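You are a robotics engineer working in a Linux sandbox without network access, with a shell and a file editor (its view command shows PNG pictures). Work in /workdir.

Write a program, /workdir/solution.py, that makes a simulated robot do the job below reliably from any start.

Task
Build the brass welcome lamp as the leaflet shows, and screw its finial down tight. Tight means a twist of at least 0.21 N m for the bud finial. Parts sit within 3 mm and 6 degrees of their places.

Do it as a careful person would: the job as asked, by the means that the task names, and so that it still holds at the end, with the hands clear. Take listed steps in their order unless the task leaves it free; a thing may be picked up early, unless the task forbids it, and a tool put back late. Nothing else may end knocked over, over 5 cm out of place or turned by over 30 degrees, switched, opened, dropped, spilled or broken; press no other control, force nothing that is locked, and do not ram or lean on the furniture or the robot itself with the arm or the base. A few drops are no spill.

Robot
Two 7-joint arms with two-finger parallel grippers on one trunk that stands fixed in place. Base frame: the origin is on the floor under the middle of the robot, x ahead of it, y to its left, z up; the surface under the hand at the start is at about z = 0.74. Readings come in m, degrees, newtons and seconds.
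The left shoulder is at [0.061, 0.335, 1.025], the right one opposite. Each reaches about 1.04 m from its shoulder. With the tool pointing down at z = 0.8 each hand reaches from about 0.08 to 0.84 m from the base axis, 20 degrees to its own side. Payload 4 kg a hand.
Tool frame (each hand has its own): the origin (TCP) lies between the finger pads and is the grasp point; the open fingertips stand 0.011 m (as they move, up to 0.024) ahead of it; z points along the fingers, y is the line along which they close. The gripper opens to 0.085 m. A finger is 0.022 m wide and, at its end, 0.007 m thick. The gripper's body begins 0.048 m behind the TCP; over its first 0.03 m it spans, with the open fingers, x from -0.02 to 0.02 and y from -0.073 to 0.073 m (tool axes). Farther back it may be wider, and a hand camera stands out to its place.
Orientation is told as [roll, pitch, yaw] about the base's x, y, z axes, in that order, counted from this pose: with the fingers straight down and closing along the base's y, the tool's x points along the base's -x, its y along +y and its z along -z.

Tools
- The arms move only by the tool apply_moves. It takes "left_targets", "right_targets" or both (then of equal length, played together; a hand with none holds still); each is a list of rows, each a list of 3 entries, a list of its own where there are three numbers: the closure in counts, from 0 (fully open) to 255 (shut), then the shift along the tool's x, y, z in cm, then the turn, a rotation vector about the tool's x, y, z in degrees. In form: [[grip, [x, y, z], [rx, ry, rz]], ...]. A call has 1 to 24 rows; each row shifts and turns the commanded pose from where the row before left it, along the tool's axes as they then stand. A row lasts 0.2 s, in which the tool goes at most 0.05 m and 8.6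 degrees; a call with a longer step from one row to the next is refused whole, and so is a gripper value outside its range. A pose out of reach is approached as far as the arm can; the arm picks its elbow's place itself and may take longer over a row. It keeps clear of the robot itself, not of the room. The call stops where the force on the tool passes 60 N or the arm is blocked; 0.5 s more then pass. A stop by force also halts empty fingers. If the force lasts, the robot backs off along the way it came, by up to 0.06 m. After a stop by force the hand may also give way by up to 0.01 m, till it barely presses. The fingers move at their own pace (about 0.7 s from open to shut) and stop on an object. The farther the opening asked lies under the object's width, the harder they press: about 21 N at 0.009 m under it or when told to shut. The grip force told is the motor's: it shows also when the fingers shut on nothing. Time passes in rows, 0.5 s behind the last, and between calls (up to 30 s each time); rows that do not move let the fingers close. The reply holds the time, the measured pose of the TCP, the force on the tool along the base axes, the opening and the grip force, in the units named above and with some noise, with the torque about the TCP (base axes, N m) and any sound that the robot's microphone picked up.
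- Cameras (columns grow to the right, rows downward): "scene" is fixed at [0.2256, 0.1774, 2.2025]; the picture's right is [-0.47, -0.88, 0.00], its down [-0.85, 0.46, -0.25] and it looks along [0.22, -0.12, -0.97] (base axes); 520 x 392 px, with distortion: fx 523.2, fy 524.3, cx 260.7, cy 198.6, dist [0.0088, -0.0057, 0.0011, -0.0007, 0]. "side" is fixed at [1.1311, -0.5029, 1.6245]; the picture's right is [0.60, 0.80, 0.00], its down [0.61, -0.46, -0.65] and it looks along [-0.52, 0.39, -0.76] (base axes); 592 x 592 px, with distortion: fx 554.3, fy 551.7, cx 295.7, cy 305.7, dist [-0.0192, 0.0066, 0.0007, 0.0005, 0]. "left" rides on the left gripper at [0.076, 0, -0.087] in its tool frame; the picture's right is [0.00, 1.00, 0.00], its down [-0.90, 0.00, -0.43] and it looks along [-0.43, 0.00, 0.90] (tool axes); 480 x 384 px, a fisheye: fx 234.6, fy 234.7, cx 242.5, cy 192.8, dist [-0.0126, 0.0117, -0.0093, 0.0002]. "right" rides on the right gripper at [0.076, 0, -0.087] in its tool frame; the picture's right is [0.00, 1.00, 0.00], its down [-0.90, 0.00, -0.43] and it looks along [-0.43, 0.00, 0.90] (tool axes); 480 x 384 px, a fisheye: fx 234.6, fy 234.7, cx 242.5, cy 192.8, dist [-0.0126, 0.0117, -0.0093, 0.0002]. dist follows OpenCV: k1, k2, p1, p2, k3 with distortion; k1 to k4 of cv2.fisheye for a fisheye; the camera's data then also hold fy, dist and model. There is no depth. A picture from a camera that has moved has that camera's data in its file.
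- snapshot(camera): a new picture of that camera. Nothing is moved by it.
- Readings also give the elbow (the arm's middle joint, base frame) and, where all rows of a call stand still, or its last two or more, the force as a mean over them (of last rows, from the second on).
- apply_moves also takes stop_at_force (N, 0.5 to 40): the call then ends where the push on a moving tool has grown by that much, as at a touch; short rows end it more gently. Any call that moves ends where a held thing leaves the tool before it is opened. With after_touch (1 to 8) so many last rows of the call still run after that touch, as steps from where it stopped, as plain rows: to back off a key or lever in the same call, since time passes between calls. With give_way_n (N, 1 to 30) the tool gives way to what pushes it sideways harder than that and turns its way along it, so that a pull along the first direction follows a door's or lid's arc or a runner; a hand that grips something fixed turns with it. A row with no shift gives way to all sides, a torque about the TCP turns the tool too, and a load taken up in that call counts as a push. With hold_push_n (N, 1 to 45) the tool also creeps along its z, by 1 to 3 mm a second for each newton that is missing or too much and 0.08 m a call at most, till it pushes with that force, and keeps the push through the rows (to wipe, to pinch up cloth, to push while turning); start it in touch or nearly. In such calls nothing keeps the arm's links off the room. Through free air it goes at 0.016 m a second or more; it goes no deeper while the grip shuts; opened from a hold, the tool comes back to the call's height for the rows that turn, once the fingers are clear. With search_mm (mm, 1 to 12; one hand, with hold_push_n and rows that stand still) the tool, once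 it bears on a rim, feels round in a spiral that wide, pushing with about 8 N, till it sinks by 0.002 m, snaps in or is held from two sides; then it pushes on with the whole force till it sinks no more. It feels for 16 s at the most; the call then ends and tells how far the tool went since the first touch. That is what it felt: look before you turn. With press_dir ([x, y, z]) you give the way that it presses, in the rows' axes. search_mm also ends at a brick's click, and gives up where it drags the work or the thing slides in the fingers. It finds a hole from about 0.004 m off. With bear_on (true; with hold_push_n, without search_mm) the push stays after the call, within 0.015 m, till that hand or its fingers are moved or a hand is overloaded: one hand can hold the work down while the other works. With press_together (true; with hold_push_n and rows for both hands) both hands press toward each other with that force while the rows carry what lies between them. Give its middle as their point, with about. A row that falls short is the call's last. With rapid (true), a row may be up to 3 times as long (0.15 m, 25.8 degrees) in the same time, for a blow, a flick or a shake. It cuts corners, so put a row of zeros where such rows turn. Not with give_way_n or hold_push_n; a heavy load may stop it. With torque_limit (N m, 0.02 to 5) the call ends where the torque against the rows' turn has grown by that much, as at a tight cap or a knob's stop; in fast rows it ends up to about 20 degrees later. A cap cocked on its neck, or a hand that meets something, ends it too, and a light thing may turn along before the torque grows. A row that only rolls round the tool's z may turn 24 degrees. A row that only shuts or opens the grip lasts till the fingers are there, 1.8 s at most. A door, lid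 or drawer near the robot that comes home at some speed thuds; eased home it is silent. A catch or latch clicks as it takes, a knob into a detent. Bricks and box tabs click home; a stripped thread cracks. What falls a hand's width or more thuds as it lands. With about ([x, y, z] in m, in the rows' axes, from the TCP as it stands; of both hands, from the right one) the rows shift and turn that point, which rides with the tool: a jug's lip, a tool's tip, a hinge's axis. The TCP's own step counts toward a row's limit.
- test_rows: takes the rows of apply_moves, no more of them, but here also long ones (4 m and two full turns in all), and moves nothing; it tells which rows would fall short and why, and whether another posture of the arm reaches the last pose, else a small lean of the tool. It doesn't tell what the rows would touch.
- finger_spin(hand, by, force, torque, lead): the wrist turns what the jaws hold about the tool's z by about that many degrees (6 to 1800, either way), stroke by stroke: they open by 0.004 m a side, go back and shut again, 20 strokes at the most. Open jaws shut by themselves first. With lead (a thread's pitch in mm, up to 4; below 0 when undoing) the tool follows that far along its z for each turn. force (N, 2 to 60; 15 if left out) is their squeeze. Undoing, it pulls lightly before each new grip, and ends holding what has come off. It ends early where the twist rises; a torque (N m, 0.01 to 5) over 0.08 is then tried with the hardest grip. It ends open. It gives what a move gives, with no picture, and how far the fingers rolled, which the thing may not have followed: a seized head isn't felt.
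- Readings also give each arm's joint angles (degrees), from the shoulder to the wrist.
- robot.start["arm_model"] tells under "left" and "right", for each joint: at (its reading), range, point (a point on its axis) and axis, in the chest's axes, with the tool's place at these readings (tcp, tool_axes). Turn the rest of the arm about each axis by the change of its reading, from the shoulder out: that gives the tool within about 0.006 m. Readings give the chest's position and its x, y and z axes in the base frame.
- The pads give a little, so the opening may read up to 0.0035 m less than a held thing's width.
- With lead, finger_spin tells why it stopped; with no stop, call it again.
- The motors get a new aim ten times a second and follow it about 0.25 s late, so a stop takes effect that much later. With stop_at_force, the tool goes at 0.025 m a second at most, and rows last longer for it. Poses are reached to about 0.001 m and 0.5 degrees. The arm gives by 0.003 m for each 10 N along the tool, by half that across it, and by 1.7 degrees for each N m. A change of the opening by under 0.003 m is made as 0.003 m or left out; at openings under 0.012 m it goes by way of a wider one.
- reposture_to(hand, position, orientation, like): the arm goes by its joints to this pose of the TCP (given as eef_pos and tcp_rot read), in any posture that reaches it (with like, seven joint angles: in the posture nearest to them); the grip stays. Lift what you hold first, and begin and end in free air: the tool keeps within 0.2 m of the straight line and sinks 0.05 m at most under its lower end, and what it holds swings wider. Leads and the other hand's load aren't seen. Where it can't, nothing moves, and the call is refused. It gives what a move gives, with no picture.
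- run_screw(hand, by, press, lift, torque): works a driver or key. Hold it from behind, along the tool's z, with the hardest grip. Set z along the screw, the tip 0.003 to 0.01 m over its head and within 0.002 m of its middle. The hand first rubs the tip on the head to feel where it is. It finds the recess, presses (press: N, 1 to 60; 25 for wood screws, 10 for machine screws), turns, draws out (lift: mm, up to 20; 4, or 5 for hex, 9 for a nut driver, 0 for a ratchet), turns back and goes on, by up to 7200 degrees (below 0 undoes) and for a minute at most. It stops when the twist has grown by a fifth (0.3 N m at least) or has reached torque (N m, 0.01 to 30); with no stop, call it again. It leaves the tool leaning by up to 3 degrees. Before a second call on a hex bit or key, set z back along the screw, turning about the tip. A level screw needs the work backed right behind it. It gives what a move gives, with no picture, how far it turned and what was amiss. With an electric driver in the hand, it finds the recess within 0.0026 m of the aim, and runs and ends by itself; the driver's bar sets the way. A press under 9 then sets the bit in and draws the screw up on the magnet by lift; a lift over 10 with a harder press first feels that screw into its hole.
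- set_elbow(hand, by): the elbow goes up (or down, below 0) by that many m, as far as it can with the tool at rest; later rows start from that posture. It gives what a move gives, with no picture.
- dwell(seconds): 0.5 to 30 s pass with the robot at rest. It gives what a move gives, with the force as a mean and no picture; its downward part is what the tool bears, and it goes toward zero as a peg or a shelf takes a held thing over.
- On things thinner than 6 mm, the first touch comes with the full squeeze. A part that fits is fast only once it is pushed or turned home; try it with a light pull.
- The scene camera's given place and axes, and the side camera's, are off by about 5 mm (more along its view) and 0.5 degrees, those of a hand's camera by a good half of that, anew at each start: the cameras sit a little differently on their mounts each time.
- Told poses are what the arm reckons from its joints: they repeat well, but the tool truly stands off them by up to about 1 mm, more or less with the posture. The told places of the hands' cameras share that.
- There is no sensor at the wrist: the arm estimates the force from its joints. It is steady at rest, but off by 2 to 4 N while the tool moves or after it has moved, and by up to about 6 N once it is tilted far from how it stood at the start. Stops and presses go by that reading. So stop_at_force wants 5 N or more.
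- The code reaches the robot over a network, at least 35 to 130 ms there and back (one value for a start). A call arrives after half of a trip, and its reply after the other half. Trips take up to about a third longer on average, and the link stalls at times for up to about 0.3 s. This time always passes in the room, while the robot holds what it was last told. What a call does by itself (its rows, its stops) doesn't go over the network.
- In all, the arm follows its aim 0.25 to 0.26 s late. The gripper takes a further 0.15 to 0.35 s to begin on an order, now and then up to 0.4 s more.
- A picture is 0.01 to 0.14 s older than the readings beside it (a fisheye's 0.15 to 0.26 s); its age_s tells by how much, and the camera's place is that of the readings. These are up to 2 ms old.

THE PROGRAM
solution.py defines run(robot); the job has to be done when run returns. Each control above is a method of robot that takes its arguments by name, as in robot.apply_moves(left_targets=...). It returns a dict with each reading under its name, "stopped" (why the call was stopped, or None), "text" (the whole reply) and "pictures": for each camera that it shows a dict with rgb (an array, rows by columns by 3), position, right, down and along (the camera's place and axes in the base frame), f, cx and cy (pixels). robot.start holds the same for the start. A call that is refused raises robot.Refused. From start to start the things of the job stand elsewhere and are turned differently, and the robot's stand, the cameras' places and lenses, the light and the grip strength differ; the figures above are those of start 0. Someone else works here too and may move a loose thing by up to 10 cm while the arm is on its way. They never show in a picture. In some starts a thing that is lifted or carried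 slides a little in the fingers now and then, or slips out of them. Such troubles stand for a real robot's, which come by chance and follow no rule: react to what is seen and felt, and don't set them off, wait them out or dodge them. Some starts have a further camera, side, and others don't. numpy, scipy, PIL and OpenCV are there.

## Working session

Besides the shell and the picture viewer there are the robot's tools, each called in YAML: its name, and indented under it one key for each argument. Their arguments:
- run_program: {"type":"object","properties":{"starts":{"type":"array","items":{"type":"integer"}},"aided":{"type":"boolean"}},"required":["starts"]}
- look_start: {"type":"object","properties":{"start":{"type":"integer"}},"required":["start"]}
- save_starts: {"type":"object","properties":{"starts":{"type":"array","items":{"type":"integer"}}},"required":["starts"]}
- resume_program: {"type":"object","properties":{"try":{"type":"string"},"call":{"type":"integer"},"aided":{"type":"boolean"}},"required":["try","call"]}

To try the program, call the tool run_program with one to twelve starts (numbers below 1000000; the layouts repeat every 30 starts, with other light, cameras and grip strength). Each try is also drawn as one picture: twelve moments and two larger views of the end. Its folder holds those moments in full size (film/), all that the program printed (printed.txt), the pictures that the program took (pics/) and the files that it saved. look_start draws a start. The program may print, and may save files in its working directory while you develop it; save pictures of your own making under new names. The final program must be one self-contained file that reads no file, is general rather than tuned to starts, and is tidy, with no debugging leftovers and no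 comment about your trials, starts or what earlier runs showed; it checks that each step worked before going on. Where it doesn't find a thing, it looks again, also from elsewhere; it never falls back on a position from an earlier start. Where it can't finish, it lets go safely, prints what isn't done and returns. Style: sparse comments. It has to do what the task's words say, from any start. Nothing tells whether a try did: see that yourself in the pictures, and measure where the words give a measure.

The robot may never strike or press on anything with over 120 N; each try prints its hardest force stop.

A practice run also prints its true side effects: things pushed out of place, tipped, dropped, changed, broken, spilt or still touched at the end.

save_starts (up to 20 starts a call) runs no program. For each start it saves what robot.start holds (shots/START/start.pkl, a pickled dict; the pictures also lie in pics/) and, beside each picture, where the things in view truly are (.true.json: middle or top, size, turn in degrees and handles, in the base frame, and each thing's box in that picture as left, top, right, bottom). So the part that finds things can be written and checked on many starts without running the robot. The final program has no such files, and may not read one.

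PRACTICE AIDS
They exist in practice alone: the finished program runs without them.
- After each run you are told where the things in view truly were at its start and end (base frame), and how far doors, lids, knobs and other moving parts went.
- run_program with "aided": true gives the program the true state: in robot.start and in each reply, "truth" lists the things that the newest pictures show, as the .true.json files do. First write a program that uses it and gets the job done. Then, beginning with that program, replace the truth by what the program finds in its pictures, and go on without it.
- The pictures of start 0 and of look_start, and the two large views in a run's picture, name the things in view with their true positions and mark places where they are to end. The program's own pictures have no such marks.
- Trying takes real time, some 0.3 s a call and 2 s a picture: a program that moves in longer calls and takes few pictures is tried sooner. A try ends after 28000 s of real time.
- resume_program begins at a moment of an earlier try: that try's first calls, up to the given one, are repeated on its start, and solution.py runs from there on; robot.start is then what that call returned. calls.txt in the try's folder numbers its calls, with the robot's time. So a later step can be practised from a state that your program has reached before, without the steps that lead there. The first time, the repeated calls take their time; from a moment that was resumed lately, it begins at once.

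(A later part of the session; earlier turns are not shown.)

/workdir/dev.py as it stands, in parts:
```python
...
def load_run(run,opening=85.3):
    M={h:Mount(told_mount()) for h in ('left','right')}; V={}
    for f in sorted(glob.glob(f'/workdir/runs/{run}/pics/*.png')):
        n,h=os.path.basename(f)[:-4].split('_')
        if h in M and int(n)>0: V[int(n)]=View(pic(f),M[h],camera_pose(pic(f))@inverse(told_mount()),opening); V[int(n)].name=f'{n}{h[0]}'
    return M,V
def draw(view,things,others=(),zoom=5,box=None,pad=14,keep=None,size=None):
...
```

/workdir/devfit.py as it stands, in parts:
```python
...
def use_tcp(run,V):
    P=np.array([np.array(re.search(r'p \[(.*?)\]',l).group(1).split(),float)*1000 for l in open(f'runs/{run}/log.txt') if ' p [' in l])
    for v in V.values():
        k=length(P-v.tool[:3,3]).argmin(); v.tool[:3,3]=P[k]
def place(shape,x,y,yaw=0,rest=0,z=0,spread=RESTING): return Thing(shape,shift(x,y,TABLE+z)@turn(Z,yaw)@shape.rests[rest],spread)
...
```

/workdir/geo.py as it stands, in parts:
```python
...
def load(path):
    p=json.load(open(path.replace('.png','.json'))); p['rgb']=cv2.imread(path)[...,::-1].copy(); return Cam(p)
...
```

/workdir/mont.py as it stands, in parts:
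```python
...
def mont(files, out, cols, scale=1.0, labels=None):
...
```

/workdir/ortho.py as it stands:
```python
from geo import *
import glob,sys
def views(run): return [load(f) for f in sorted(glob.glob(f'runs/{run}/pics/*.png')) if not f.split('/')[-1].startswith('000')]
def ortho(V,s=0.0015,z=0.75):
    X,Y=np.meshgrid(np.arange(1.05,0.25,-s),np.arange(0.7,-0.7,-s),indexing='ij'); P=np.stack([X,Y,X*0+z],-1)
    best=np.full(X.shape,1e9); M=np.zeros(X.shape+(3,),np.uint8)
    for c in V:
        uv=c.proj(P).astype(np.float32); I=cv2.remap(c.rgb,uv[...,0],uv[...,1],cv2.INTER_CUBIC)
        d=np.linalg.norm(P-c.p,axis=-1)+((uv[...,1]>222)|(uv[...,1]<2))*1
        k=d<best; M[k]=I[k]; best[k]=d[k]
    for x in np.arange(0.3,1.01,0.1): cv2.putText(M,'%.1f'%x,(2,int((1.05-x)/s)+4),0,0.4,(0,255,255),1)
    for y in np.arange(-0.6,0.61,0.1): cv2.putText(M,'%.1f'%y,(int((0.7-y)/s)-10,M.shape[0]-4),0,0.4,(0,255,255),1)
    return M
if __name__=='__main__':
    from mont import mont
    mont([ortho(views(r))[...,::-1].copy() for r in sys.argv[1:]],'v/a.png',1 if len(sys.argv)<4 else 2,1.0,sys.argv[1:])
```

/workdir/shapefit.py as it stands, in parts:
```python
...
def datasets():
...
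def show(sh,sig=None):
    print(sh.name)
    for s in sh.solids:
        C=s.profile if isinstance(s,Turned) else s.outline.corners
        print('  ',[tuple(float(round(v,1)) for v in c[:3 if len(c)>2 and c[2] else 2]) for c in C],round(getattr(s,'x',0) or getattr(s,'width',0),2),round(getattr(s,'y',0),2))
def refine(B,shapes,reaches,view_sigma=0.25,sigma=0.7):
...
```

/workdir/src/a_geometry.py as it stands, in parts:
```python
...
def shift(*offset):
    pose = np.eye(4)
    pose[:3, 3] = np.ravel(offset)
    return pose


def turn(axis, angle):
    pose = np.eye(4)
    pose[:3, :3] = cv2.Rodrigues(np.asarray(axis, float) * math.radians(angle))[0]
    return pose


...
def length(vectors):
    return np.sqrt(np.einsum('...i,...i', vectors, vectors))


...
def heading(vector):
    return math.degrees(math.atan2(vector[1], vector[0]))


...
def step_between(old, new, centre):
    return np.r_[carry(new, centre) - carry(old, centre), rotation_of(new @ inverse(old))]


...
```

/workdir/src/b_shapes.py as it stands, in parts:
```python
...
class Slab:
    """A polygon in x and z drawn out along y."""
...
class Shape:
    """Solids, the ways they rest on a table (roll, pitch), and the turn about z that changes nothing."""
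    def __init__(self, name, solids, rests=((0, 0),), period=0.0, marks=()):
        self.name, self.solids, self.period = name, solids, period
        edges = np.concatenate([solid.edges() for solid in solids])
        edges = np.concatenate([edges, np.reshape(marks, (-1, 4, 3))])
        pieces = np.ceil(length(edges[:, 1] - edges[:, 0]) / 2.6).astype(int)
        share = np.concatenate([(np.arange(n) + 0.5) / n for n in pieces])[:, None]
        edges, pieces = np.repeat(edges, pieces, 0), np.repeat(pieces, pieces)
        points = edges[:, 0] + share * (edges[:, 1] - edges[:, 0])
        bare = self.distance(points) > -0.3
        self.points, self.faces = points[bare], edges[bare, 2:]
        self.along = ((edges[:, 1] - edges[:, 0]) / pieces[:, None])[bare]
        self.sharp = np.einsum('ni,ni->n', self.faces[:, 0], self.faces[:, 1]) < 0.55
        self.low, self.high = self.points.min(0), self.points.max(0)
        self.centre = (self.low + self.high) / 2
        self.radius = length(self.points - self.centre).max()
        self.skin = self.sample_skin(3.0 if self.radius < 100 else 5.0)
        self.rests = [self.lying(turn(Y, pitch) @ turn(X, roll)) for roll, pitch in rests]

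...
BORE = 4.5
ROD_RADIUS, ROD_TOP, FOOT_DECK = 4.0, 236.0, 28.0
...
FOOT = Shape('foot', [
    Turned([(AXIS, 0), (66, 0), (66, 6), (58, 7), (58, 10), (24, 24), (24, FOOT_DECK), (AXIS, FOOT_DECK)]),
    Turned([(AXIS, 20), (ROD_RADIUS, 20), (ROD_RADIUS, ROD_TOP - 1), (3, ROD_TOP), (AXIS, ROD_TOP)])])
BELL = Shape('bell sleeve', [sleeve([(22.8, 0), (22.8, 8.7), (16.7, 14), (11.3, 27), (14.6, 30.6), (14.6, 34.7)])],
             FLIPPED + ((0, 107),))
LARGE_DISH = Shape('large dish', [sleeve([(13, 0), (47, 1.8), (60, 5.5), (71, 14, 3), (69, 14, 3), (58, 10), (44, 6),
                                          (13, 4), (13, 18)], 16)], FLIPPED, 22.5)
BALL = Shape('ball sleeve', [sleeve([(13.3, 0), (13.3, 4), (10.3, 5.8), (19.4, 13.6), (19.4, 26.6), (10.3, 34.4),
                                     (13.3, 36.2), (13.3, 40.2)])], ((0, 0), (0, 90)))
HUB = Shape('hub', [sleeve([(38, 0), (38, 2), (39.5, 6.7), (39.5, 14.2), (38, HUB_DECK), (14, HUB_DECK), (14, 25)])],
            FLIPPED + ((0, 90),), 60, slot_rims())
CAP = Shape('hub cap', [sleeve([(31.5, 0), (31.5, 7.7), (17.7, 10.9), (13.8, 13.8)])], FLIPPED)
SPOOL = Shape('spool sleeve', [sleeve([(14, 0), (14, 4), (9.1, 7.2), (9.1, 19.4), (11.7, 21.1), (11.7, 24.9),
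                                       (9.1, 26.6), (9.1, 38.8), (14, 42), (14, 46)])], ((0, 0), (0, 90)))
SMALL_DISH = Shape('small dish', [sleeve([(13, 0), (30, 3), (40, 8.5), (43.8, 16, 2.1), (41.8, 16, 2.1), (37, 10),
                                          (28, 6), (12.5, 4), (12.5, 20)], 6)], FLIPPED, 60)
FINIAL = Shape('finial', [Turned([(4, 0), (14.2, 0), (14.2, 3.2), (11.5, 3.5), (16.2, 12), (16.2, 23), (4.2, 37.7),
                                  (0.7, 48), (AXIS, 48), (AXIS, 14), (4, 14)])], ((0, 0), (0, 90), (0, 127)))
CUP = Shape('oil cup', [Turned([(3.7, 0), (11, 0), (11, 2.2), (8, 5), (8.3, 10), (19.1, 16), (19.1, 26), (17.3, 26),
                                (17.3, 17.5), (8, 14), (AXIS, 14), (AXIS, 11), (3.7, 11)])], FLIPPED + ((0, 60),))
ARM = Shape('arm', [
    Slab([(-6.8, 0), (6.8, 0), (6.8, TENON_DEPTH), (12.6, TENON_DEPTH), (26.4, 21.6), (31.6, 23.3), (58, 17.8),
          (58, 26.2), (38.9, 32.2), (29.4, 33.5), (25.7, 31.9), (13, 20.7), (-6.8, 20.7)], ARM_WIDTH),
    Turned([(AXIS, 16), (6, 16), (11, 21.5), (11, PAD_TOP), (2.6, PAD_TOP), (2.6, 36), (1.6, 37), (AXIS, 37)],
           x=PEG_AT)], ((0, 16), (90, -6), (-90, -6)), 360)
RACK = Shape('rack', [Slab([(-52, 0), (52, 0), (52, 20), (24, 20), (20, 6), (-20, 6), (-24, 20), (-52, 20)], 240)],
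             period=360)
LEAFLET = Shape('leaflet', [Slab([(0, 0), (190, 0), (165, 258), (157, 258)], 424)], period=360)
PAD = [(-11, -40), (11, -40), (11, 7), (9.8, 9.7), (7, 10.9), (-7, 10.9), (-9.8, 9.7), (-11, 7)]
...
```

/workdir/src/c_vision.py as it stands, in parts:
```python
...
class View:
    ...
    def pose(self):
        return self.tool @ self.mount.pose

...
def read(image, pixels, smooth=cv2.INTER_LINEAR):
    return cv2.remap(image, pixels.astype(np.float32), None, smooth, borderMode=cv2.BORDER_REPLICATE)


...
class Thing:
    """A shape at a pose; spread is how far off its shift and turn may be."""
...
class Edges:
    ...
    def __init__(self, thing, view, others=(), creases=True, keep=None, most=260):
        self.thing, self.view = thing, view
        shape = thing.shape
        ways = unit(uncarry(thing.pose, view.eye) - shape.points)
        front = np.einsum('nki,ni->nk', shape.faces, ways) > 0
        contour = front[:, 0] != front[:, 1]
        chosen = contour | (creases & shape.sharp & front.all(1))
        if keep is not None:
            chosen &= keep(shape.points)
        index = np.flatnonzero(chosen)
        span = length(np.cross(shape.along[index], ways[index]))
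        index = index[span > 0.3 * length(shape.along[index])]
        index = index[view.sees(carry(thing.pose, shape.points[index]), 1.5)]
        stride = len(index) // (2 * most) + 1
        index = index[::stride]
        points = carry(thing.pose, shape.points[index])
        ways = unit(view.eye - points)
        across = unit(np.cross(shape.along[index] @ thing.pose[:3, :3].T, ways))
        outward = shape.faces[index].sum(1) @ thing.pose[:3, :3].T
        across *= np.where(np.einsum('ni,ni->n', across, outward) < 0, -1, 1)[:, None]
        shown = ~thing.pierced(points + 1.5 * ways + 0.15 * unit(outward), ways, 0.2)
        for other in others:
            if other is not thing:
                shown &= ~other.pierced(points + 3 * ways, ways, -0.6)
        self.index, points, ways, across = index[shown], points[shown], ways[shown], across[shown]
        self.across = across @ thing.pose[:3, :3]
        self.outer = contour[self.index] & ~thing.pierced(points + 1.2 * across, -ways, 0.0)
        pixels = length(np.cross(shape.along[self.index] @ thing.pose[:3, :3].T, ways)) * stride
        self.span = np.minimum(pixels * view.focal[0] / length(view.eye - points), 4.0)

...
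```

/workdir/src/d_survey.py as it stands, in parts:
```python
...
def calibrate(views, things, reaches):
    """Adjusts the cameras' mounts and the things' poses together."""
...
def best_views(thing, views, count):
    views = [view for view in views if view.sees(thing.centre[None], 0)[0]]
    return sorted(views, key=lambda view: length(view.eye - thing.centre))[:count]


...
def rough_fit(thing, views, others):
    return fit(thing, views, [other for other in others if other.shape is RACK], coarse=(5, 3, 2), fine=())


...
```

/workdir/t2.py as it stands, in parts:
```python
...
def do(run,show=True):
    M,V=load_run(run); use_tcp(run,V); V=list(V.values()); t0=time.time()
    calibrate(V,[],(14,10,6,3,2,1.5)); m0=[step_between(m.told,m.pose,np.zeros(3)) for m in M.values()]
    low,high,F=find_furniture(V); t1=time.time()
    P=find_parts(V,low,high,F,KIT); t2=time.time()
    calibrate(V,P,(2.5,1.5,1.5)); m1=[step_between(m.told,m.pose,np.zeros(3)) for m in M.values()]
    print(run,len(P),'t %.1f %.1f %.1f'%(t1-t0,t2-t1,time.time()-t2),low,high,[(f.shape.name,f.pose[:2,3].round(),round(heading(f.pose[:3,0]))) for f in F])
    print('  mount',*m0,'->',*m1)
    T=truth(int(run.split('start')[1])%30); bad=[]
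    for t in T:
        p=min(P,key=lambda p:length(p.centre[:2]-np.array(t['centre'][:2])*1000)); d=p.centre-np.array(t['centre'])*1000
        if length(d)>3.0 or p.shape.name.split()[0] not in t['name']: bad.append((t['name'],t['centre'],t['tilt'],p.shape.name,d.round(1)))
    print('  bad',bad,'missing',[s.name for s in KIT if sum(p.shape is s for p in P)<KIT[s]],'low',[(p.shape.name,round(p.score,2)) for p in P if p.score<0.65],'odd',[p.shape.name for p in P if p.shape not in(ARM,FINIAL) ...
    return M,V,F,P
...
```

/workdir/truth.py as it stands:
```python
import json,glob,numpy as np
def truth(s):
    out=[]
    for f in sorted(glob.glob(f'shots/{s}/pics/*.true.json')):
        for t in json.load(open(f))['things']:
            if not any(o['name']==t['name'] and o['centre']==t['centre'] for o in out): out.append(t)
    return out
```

View /workdir/v/a.png

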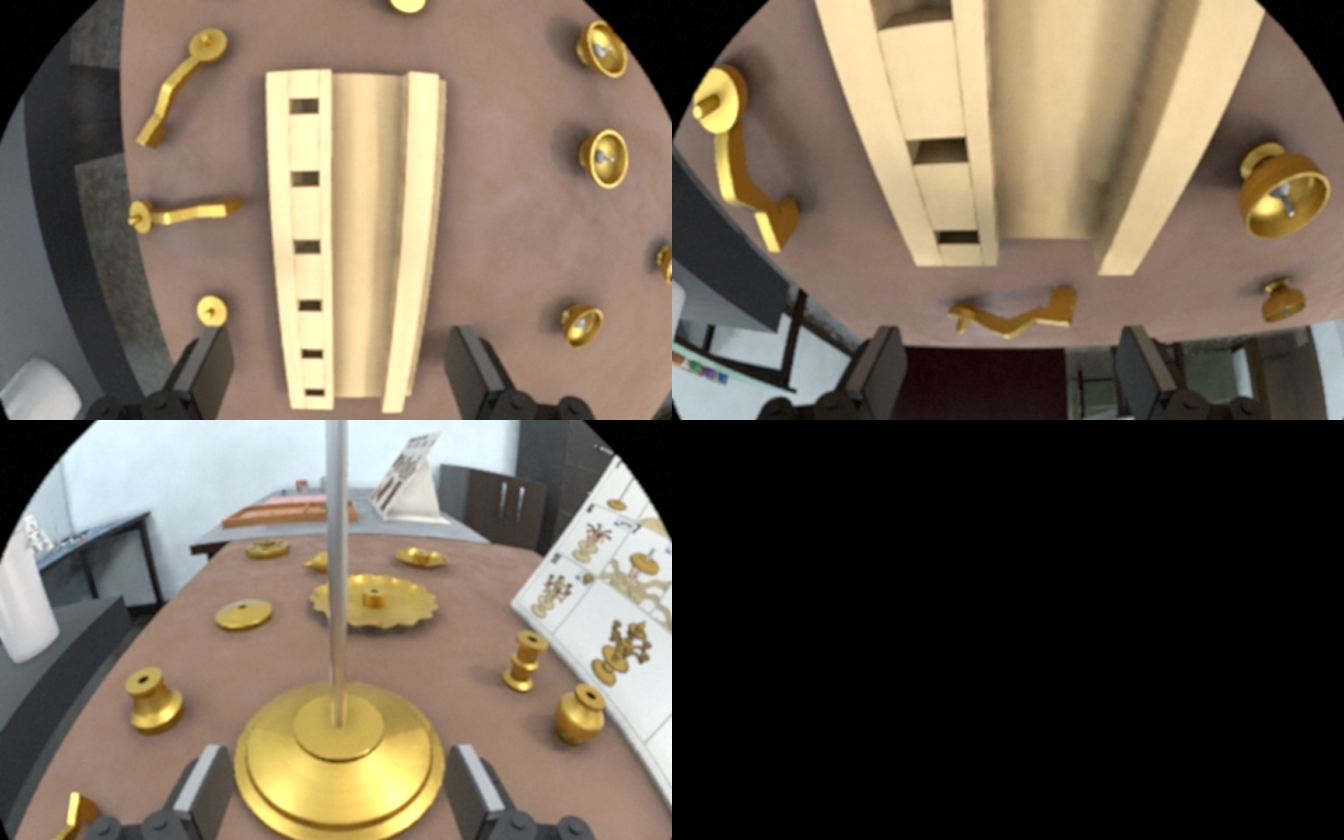

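```bash
cd /workdir; python3 - <<'E'
s=open('src/b_shapes.py').read()
a=s.index("RACK = Shape("); b=s.index("LEAFLET = Shape(")
s=s[:a]+'''RACK = Shape('rack', [Slab([(-50, 0), (50, 0), (50, 6), (44, 6), (44, 23), (28, 23), (28, 6), (-17, 6), (-17, 20),
                            (-50, 20)], 240)], period=360)
'''+s[b:]
open('src/b_shapes.py','w').write(s)
E
cat > t5.py <<'E'
from t2 import *
import shapefit
B=[]
for run in ('011_start2','011_start3','011_start7','011_start8'):
    M,V,F,P=do(run)
    T=[p for p in P if p.score>0.5 or p.shape is FOOT]+[f for f in F if f.shape is RACK]
    B.append((T,V,330))
M,V=load_run('008_start4'); M['right'].pose=pickle.load(open('v/mounts.pkl','rb'))[4]['right']
vs=[V[n] for n in (7,10,14,17)]
best=max(((fit(t,vs,fine=(6,4,3,2)),i,t) for i,t in enumerate(Thing(RACK,shift(x,y,TABLE)@turn(Z,a)) for x in (440,450) for y in (-190,-175,-160) for a in (-4,0,4))))
print(best[0],best[2].pose[:3,3],heading(best[2].pose[:3,0]))
r=best[2]; r.only=vs; f=place(FOOT,514,159); f.only=[V[35]]
B.append(([r,f],vs+[V[35]],400))
pickle.dump(B,open('v/B5.pkl','wb'))
shapefit.refine(B,[RACK,FOOT,CUP],(4,3,3,2,2,1.5),0.3,1.5)
for s in (RACK,FOOT,CUP): shapefit.show(s)
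mont([draw(V[7],[r],size=(600,420)),draw(V[17],[r],size=(600,420)),draw(V[35],[f],box=np.array([150,170,330,310]),size=(600,420))]+[draw(best_views(t,B[0][1],1)[0],[t],size=(600,420)) for t in B[0][0] if t.shape is FOOT],'v/a.png',2)
E
python3 t5.py 2>&1 | cut -c1-420
```

```text
011_start2 20 t 2.0 12.4 1.6 [ 331. -621.] [1027.  579.] [('leaflet', array([789., -98.]), -2), ('rack', array([ 491., -311.]), 0)]
  mount [ 2.98 -1.91 -2.49 -0.01  0.02 -0.06] [ 1.66  2.17 -0.35 -0.1   0.02  0.01] -> [ 3.26 -2.07 -3.2  -0.09 -0.03 -0.1 ] [ 1.94  2.02 -0.38 -0.2  -0.18  0.04]
  bad [('large drip dish', [0.63, 0.18, 0.749], 0, 'large dish', array([ 0.9, -0.2, -3.6])), ('ball sleeve', [0.444, 0.129, 0.76], 0, 'oil cup', array([ 0.2, -0.2, -7.2])), ('oil cup', [0.801, -0.34, 0.753], 0, 'finial', array([10.3, -2.9,  0.8])), ('oil cup', [0.489, -0.053, 0.753], 0, 'oil cup', array([-0.7, -0.6, -3.2]))] missing ['ball sleeve'] low [('oil cup', np.float64(0.61)), ('oil cup', np.float64(0.61)), ('
011_start3 20 t 2.2 14.1 1.5 [ 331. -570.] [1027.  630.] [('leaflet', array([782., -51.]), -2), ('rack', array([ 509., -249.]), 2)]
  mount [ 2.62  0.28  1.5  -0.14  0.04  0.11] [-0.91 -3.66 -1.8   0.02 -0.02  0.03] -> [ 2.83  0.46  0.89 -0.23 -0.11  0.22] [-0.09 -4.01 -2.64 -0.05 -0.2   0.07]
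  bad [('ball sleeve', [0.512, -0.036, 0.76], 0, 'oil cup', array([ 0.5, -0.4, -7.8]))] missing ['ball sleeve'] low [('oil cup', np.float64(0.64)), ('oil cup', np.float64(0.61)), ('oil cup', np.float64(0.6)), ('foot', np.float64(0.55))] odd ['small dish']
011_start7 20 t 1.9 13.4 1.5 [ 283. -618.] [976. 579.] [('leaflet', array([739., -15.]), -2), ('rack', array([ 438., -311.]), 0)]
  mount [ 0.48  2.41 -1.38 -0.03  0.   -0.07] [ 1.28 -1.43 -7.89  0.   -0.07  0.04] -> [-0.36  0.93  0.6  -0.07 -0.17 -0.43] [  1.2   -1.48 -10.69   0.2   -0.11  -0.16]
  bad [('ball sleeve', [0.383, 0.089, 0.76], 0, 'oil cup', array([-0.1,  0.3, -6.7])), ('lamp arm', [0.358, -0.418, 0.75], 16, 'arm', array([-0.3, -0.9,  3. ])), ('oil cup', [0.335, -0.32, 0.753], 0, 'finial', array([-7.5, -2.7,  2.3])), ('lamp arm', [0.548, -0.419, 0.75], 16, 'arm', array([ 0.9, -0.4,  3.1]))] missing ['ball sleeve'] low [('bell sleeve', np.float64(0.64)), ('oil cup', np.float64(0.6)), ('hub', np.fl
011_start8 20 t 2.3 14.9 1.8 [ 382. -519.] [1057.  675.] [('leaflet', array([837.,  77.]), 8), ('rack', array([ 540., -211.]), 0)]
  mount [ 1.48 -0.53 -4.22 -0.09 -0.03  0.19] [ 2.75  4.53 -4.85 -0.14 -0.01  0.07] -> [ 1.4  -0.34 -6.72 -0.18  0.1   0.32] [ 3.03  4.31 -5.49 -0.21 -0.12  0.05]
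  bad [('ball sleeve', [0.717, 0.123, 0.76], 0, 'oil cup', array([ 0. , -0.1, -7.9])), ('oil cup', [0.79, -0.397, 0.753], 0, 'finial', array([ 7.1, -0.8,  1.5])), ('oil cup', [0.767, -0.164, 0.753], 0, 'oil cup', array([6.9, 0.4, 3.1]))] missing ['ball sleeve'] low [('foot', np.float64(0.62)), ('oil cup', np.float64(0.6)), ('oil cup', np.float64(0.59)), ('oil cup', np.float64(0.57)), ('oil cup', np.float64(0.57))] od
0.5255329305139922 [ 441.03 -159.68  740.46] -0.002370020711475176
reach 4 rms 0.567 w 1256; reach 3 rms 0.448 w 1238; reach 3 rms 0.443 w 1253; reach 2 rms 0.302 w 1185; reach 2 rms 0.305 w 1205; reach 1.5 rms 0.238 w 1127; 
rack
   [(-50.0, 0.0), (50.0, 0.0), (50.0, 5.8), (44.0, 6.0), (43.5, 21.8), (27.9, 24.9), (28.2, 6.8), (-17.1, 6.0), (-16.1, 20.1), (-50.5, 20.1)] 240.73 0.0
foot
   [(0.0, 0.0), (65.0, 0.0), (65.6, 3.1), (58.6, 6.7), (57.6, 17.6), (25.2, 22.3), (25.3, 26.3), (0.0, 28.0)] 0 0
   [(0.0, 20.0), (3.8, 20.0), (3.9, 233.1), (2.3, 235.3), (0.0, 236.0)] 0 0
oil cup
   [(3.7, 0.0), (11.0, 0.0), (11.0, 2.2), (8.0, 5.0), (8.3, 10.0), (19.1, 16.0), (19.1, 26.0), (17.3, 26.0), (17.3, 17.5), (8.0, 14.0), (0.0, 14.0), (0.0, 11.0), (3.7, 11.0)] 0 0
```

```bash
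cd /workdir; cat > t6.py <<'E'
from t2 import *
M,V=load_run('011_start2'); use_tcp('011_start2',V); V=list(V.values())
calibrate(V,[],(14,10,6,3,2,1.5))
ims=[]
for t in (place(BALL,444,129),place(CUP,444,129),place(CUP,489,-53),place(CUP,801,-340),place(FOOT,653,5),place(LARGE_DISH,630,180,-90)):
    vs=best_views(t,V,6); s=rough_fit(t,vs,[]); s2=fit(t,vs); print(t.shape.name,round(s,2),round(s2,2),t.centre,[round(length(v.eye-t.centre)) for v in vs])
    for v in (vs[0],vs[2],vs[-1]):
        ims.append(draw(v,[t],size=(210,170),pad=8))
    import copy
    v=copy.copy(vs[0]); v.rgb=np.dstack([(v.hue*1200).clip(0,255)]*3).astype(np.uint8); ims.append(draw(v,[t],size=(210,170),pad=8))
mont(ims,'v/a.png',8)
E
python3 t6.py
```

```text
ball sleeve 0.71 0.71 [444.65 128.8  759.63] [361, 380, 384, 400, 437]
oil cup 0.84 0.56 [444.45 128.85 752.65] [368, 387, 390, 406, 443]
oil cup 0.66 0.68 [488.17 -53.61 749.58] [377, 379, 385, 402, 444, 463]
oil cup 0.58 0.67 [ 801.71 -340.3   751.56] [411, 425, 528, 538, 561, 628]
foot 0.5 0.69 [654.36   5.1  855.27] [306, 308, 350, 352, 402, 407]
large dish 0.85 0.87 [630.75 179.84 745.35] [375, 395, 430, 445, 465, 466]
```

View /workdir/v/a.png

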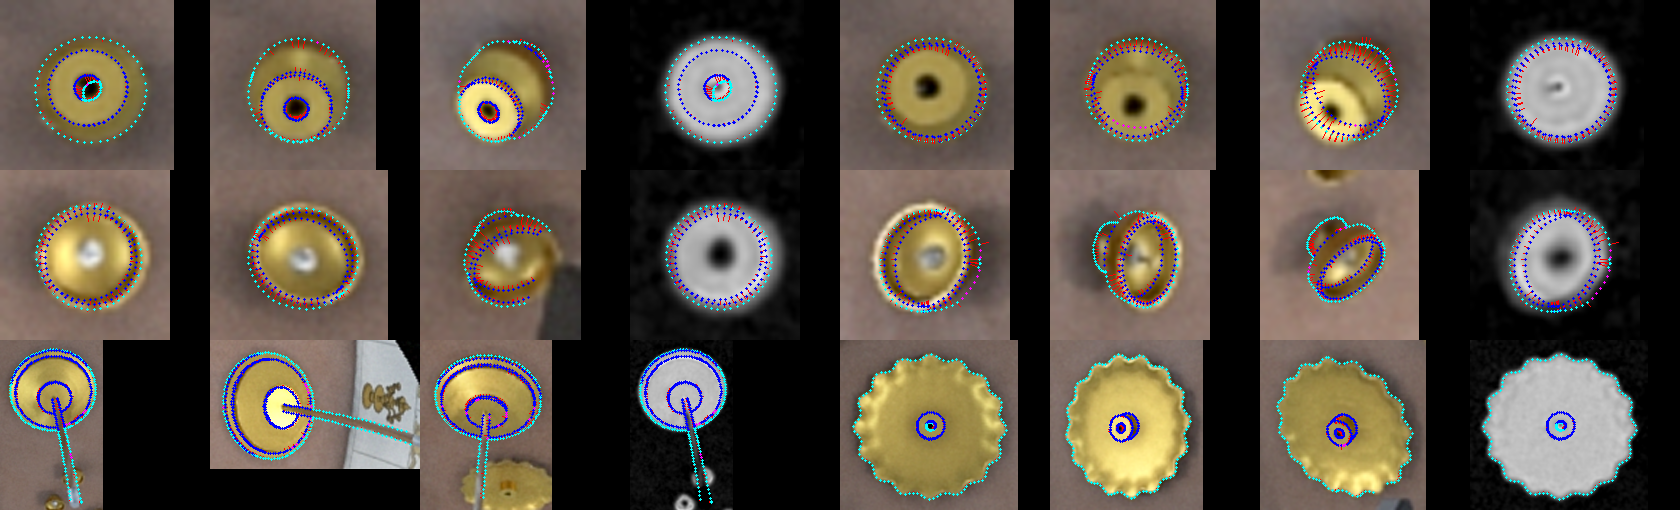

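```bash
cd /workdir; python3 - <<'E'
s=open('src/b_shapes.py').read()
s=s.replace("(19.1, 16), (19.1, 26), (17.3, 26),\n                                (17.3, 17.5)","(20.3, 16.5), (20.5, 26), (18, 26),\n                                (17.5, 18.5)")
s=s.replace("(71, 14, 3), (69, 14, 3), (58, 10)","(71, 11, 3), (69, 11.5, 3), (58, 8)")
s=s.replace("(66, 0), (66, 6), (58, 7), (58, 10), (24, 24), (24, FOOT_DECK)","(66, 0), (66, 5), (59, 7), (58, 12), (25, 23), (25, FOOT_DECK)")
s=s.replace("""        self.low, self.high = self.points.min(0), self.points.max(0)
""","""        self.brass = (np.hypot(*self.points[:, :2].T) > BORE + 0.5) | (period == 360)
        self.low, self.high = self.points.min(0), self.points.max(0)
""")
s=s.replace("(44, 23), (28, 23), (28, 6), (-17, 6), (-17, 20),","(44, 23), (28, 24), (28, 6), (-16.5, 6), (-16.5, 20),")
open('src/b_shapes.py','w').write(s)
s=open('src/c_vision.py').read()
s=s.replace("self.outer = contour[self.index] & ~thing","self.outer = (contour & shape.brass)[self.index] & ~thing")
open('src/c_vision.py','w').write(s)
E
cat > t5.py <<'E'
from t2 import *
import shapefit
B=[]
for run in ('011_start2','011_start3','011_start7','011_start8','011_start1','011_start9'):
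    M,V,F,P=do(run)
    TT=truth(int(run[-1]))
    T=[p for p in P if p.pose[2,2]>0.9 or p.shape is FINIAL]
    for p in T:
        if p.shape is not ARM and p.shape is not FINIAL: p.pose=shift(*p.pose[:2,3],TABLE)@turn(Z,heading(p.pose[:3,0])); p.spread=np.array([20,20,.05,.1,.1,30])
    B.append((T,V,470))
B+=shapefit.datasets()
B[-1][0][0].only=B[-1][0][0].only[:1]
S=[BELL,BALL,HUB,CAP,SPOOL,SMALL_DISH,LARGE_DISH,CUP,FINIAL,FOOT,ARM]
shapefit.refine(B,[],(4,3),0.5)
shapefit.refine(B,S,(3,2,2,1.5),0.3,0.7)
for s in S: shapefit.show(s)
for T,V,_ in B[:8]: print([step_between(m.told,m.pose,np.zeros(3)) for m in dict.fromkeys(v.mount for v in V)])
pickle.dump([[m.pose for m in dict.fromkeys(v.mount for v in V)] for T,V,_ in B[:6]],open('v/m6.pkl','wb'))
E
sed -i "s/'low',\[(p.shape.name,round(p.score,2))/'low',[(p.shape.name,round(float(p.score),2))/; s/(t\['name'\],t\['centre'\],t\['tilt'\],p.shape.name,d.round(1))/(t['name'],t['tilt'],p.shape.name,d.round(1).tolist())/" t2.py
python3 t5.py 2>&1 | cut -c1-420
```

```text
011_start2 15 t 1.8 9.6 0.9 [ 331. -621.] [1027.  579.] [('leaflet', array([789., -98.]), -2), ('rack', array([ 491., -311.]), 0)]
  mount [ 2.98 -1.91 -2.49 -0.01  0.02 -0.06] [ 1.66  2.17 -0.35 -0.1   0.02  0.01] -> [ 3.18 -2.07 -2.98 -0.09 -0.01 -0.11] [ 1.86  2.1  -0.03 -0.18 -0.17  0.04]
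  bad [('oil cup', 0, 'finial', [8.7, 2.9, 0.0]), ('oil cup', 0, 'arm', [17.0, 81.9, -2.6]), ('oil cup', 0, 'finial', [-28.3, 74.9, 0.0]), ('oil cup', 0, 'bell sleeve', [28.0, -81.5, 4.0]), ('oil cup', 0, 'finial', [77.7, -116.1, 0.0])] missing ['oil cup'] low [] odd ['small dish']
011_start3 15 t 1.6 8.6 1.0 [ 331. -570.] [1027.  630.] [('leaflet', array([782., -51.]), -2), ('rack', array([ 505., -249.]), -179)]
  mount [ 2.62  0.28  1.5  -0.14  0.04  0.11] [-0.91 -3.66 -1.8   0.02 -0.02  0.03] -> [ 2.83  0.43  1.09 -0.24 -0.1   0.21] [-0.41 -3.66 -2.16  0.03 -0.16  0.09]
  bad [('oil cup', 0, 'arm', [119.9, 48.0, 12.5]), ('oil cup', 0, 'arm', [-7.3, 88.4, -2.2]), ('oil cup', 0, 'arm', [-118.3, 80.1, 8.2]), ('oil cup', 0, 'arm', [-83.3, 79.4, -2.2]), ('oil cup', 0, 'arm', [113.9, -39.0, 12.5])] missing ['oil cup'] low [] odd ['small dish']
011_start7 15 t 1.8 11.3 0.9 [ 283. -618.] [976. 579.] [('leaflet', array([739., -15.]), -2), ('rack', array([ 438., -311.]), 0)]
  mount [ 0.48  2.41 -1.38 -0.03  0.   -0.07] [ 1.28 -1.43 -7.89  0.   -0.07  0.04] -> [-0.77  0.65  0.93 -0.11 -0.11 -0.42] [ 1.58 -1.74 -9.01  0.17 -0.18 -0.21]
  bad [('oil cup', 0, 'arm', [-97.9, 25.8, 7.7]), ('oil cup', 0, 'arm', [22.8, -99.1, -1.5]), ('oil cup', 0, 'finial', [8.5, -1.8, 2.5]), ('oil cup', 0, 'bell sleeve', [-73.8, 41.9, 5.6]), ('oil cup', 0, 'arm', [-22.1, -98.4, -0.9])] missing ['oil cup'] low [('hub', 0.61), ('spool sleeve', 0.59), ('hub cap', 0.56), ('ball sleeve', 0.54)] odd []
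011_start8 15 t 1.7 10.0 0.9 [ 382. -519.] [1057.  675.] [('leaflet', array([837.,  77.]), 8), ('rack', array([ 540., -211.]), 0)]
  mount [ 1.48 -0.53 -4.22 -0.09 -0.03  0.19] [ 2.75  4.53 -4.85 -0.14 -0.01  0.07] -> [ 1.63 -0.15 -6.15 -0.15  0.08  0.29] [ 2.98  4.44 -5.09 -0.19 -0.11  0.07]
  bad [('oil cup', 0, 'arm', [-58.1, -6.7, -2.1]), ('oil cup', 0, 'arm', [-99.0, -30.8, 12.5]), ('oil cup', 0, 'finial', [7.0, -1.1, 1.4]), ('oil cup', 0, 'ball sleeve', [95.7, 20.8, 6.6]), ('oil cup', 0, 'arm', [-70.1, 137.3, -2.1])] missing ['oil cup'] low [('ball sleeve', 0.64)] odd []
011_start1 16 t 1.6 9.9 0.9 [ 331. -669.] [1027.  528.] [('leaflet', array([818., -39.]), 0), ('rack', array([ 532., -386.]), 177)]
  mount [-0.66  1.67  0.02 -0.11 -0.02  0.04] [ 0.8   2.47  0.55 -0.08  0.03 -0.05] -> [-0.06  0.98 -0.14 -0.36 -0.32 -0.16] [ 0.65  2.23  0.38 -0.16  0.09 -0.12]
  bad [('ball sleeve', 0, 'oil cup', [-0.4, -0.4, -6.6]), ('oil cup', 0, 'ball sleeve', [0.4, -0.3, 7.4]), ('oil cup', 0, 'finial', [77.5, 98.5, 1.8]), ('oil cup', 0, 'arm', [-92.4, 79.1, 8.2]), ('oil cup', 0, 'finial', [8.5, -0.5, 1.8]), ('oil cup', 0, 'arm', [-180.4, 13.1, 8.2])] missing ['oil cup'] low [('arm', 0.63), ('hub cap', 0.6), ('spool sleeve', 0.6), ('hub', 0.58), ('ball sleeve', 0.53), ('oil cup', 0.49)]
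011_start9 15 t 1.4 8.7 1.0 [ 331. -570.] [1024.  627.] [('leaflet', array([798.,  44.]), -4), ('rack', array([ 491., -262.]), 0)]
  mount [-0.68 -0.24  2.39 -0.08  0.01  0.07] [ 1.79 -0.7  -4.84 -0.05 -0.02  0.05] -> [-0.61 -1.07 -0.01 -0.45  0.02 -0.22] [ 1.8   0.07 -7.14  0.16  0.03  0.31]
  bad [('oil cup', 0, 'arm', [-19.7, 116.1, -0.9]), ('oil cup', 0, 'bell sleeve', [-6.8, 76.3, 5.4]), ('oil cup', 0, 'finial', [8.9, -0.1, 2.1]), ('oil cup', 0, 'arm', [-99.9, 30.5, -1.2]), ('oil cup', 0, 'foot', [-122.1, 41.8, 106.3])] missing ['oil cup'] low [('ball sleeve', 0.62), ('arm', 0.61), ('arm', 0.6)] odd []
reach 4 rms 0.602 w 34108; reach 3 rms 0.485 w 32264; 
reach 3 rms 0.433 w 34469; reach 2 rms 0.315 w 32248; reach 2 rms 0.309 w 32405; reach 1.5 rms 0.254 w 30084; 
bell sleeve
   [(4.2, 0.0), (20.9, 0.0), (22.7, 8.2), (16.6, 14.8), (11.8, 27.4), (14.1, 31.4), (15.1, 34.9), (4.0, 35.0)] 0 0
ball sleeve
   [(5.0, 0.0), (12.8, 0.0), (13.0, 4.1), (9.9, 6.0), (18.0, 12.6), (19.2, 25.7), (10.3, 34.0), (12.0, 35.3), (13.1, 39.9), (4.2, 39.9)] 0 0
hub
   [(4.6, 0.0), (36.2, 0.0), (34.1, 3.4), (35.9, 8.2), (38.1, 15.1), (38.2, 16.8), (10.6, 15.7), (13.8, 25.0), (3.9, 25.0)] 0 0
hub cap
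   [(5.3, 0.0), (29.2, 0.0), (31.6, 7.5), (17.4, 10.6), (13.8, 13.4), (3.9, 14.2)] 0 0
spool sleeve
   [(5.1, 0.0), (12.8, 0.0), (14.1, 4.1), (8.9, 7.1), (9.0, 19.3), (11.3, 20.7), (12.1, 24.1), (8.9, 26.1), (8.9, 37.8), (12.3, 40.9), (14.1, 45.0), (4.2, 45.0)] 0 0
small dish
   [(3.5, 0.0), (13.2, 0.0), (31.1, 0.8), (40.5, 6.4), (44.6, 13.8, 2.1), (44.5, 13.8, 1.9), (37.9, 9.4), (28.0, 6.0), (13.2, 2.9), (13.1, 18.9), (4.0, 18.9)] 0 0
large dish
   [(4.9, 0.0), (13.0, 0.0), (47.7, 0.2), (60.2, 4.0), (70.5, 11.4, 2.9), (68.9, 11.5, 3.0), (58.0, 8.0), (44.0, 6.0), (13.2, 2.2), (12.9, 17.5), (3.8, 17.6)] 0 0
oil cup
   [(3.7, 0.0), (8.8, 0.0), (10.8, 2.8), (7.7, 5.8), (8.9, 9.7), (17.9, 15.2), (19.6, 25.9), (17.9, 25.9), (17.6, 15.9), (8.0, 14.0), (0.0, 14.0), (0.0, 11.0), (3.7, 11.0)] 0 0
finial
   [(4.0, 0.0), (13.7, 0.0), (13.9, 3.1), (10.1, 3.2), (16.1, 12.2), (15.2, 22.5), (3.9, 37.2), (0.6, 47.7), (0.0, 48.0), (0.0, 14.0), (4.1, 14.0)] 0 0
foot
   [(0.0, 0.0), (62.3, 0.0), (65.5, 4.8), (58.5, 7.9), (57.5, 15.5), (24.9, 22.3), (25.4, 27.3), (0.0, 28.0)] 0 0
   [(0.0, 20.0), (3.8, 20.0), (4.0, 234.8), (3.1, 236.1), (0.0, 236.0)] 0 0
arm
   [(-6.6, 0.0), (6.8, 0.0), (7.3, 13.8), (12.7, 13.8), (26.5, 21.5), (31.7, 23.6), (58.0, 18.0), (57.9, 25.8), (39.2, 31.8), (29.4, 33.1), (26.1, 31.7), (13.2, 20.5), (-6.9, 20.3)] 6.61 0.0
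   [(0.0, 16.3), (5.2, 16.9), (9.5, 24.2), (11.1, 27.7), (2.9, 28.0), (1.9, 36.3), (1.3, 36.3), (0.0, 36.6)] 62.27 0
[array([ 3.15, -1.26, -3.55,  0.03, -0.02, -0.1 ]), array([ 1.36,  2.31, -0.69, -0.13, -0.11, -0.02])]
[array([ 2.34,  1.3 ,  1.18, -0.12, -0.05,  0.26]), array([-0.71, -3.41, -2.72,  0.08, -0.1 ,  0.1 ])]
[array([-1.78,  0.83,  1.38, -0.07,  0.01, -0.37]), array([ 1.33, -1.22, -8.8 ,  0.27, -0.15, -0.26])]
[array([ 1.59,  0.26, -5.53, -0.09,  0.09,  0.29]), array([ 2.62,  5.3 , -5.49, -0.06, -0.06,  0.06])]
[array([-0.44,  1.85, -0.62, -0.26, -0.26, -0.13]), array([ 0.72,  2.2 ,  0.09, -0.17,  0.1 , -0.07])]
[array([-0.4 ,  0.62,  1.42, -0.2 , -0.01, -0.22]), array([ 1.5 ,  0.08, -6.65,  0.14,  0.09,  0.35])]
[array([ 1.81,  2.25,  0.2 , -0.12, -0.2 ,  0.07])]
[array([ 2.72, -1.87, -2.77,  0.  , -0.02, -0.14])]
```

```bash
cd /workdir; python3 -c "
from truth import truth
for t in truth(2): print(t)
" | cut -c1-200 | sed -n '1,20p' | awk '!s[$2 $3]++'; cat > t6.py <<'E'
from t2 import *
M,V=load_run('011_start2'); use_tcp('011_start2',V); V=list(V.values())
calibrate(V,[],(14,10,6,3,2,1.5))
ims=[]
for t in [place(CUP,*np.array(c['centre'][:2])*1000) for c in truth(2) if 'cup' in c['name']][:4]:
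    vs=best_views(t,V,6); p0=t.centre
    ims.append(draw(vs[0],[t],size=(210,170),pad=8))
    s=rough_fit(t,vs,[]); print(t.shape.name,round(s,2),t.centre-p0,[round(length(v.eye-t.centre)) for v in vs])
    for v in (vs[0],vs[-1]):
        ims.append(draw(v,[t],size=(210,170),pad=8))
    import copy
    v=copy.copy(vs[0]); v.rgb=np.dstack([(v.maps[...,2]*255).clip(0,255)]*3).astype(np.uint8); ims.append(draw(v,[t],size=(210,170),pad=8))
mont(ims,'v/a.png',8)
E
python3 t6.py
```

```text
{'name': 'lamp foot', 'centre': [0.653, 0.005, 0.858], 'size': [0.132, 0.132, 0.236], 'yaw': 69.0, 'tilt': 0, 'foot_top_z': [0.74, 0.976], 'box': [147, 173, 218, 242]}
{'name': 'bell sleeve', 'centre': [0.516, -0.134, 0.758], 'size': [0.046, 0.044, 0.035], 'yaw': -76.0, 'tilt': 0, 'foot_top_z': [0.74, 0.775], 'box': [83, 124, 114, 154]}
{'name': 'large drip dish', 'centre': [0.63, 0.18, 0.749], 'size': [0.142, 0.142, 0.018], 'yaw': -90.0, 'tilt': 0, 'foot_top_z': [0.74, 0.758], 'box': [237, 158, 320, 236]}
{'name': 'ball sleeve', 'centre': [0.444, 0.129, 0.76], 'size': [0.039, 0.037, 0.04], 'yaw': -154.0, 'tilt': 0, 'foot_top_z': [0.74, 0.78], 'box': [238, 71, 267, 98]}
{'name': 'arm hub', 'centre': [0.522, 0.312, 0.752], 'size': [0.078, 0.078, 0.025], 'yaw': -95.0, 'tilt': 0, 'foot_top_z': [0.74, 0.765], 'box': [336, 115, 383, 166]}
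{'name': 'lamp arm', 'centre': [0.475, -0.223, 0.763], 'size': [0.08, 0.022, 0.038], 'yaw': 104.0, 'tilt': 4, 'foot_top_z': [0.741, 0.784], 'box': [42, 111, 71, 134]}
{'name': 'oil cup', 'centre': [0.764, -0.268, 0.753], 'size': [0.039, 0.037, 0.026], 'yaw': -135.0, 'tilt': 0, 'foot_top_z': [0.74, 0.766], 'box': [71, 241, 88, 259]}
oil cup 0.4 [ 3.41 -0.51 -0.36] [396, 410, 436, 503, 516, 518]
oil cup 0.38 [-0.24 -4.26 -0.85] [365, 390, 400, 405, 430]
oil cup 0.42 [ 0.98  2.57 -1.  ] [410, 425, 528, 538, 560, 627]
oil cup 0.43 [-1.45 -2.3  -0.57] [375, 376, 382, 399, 443, 460]
```

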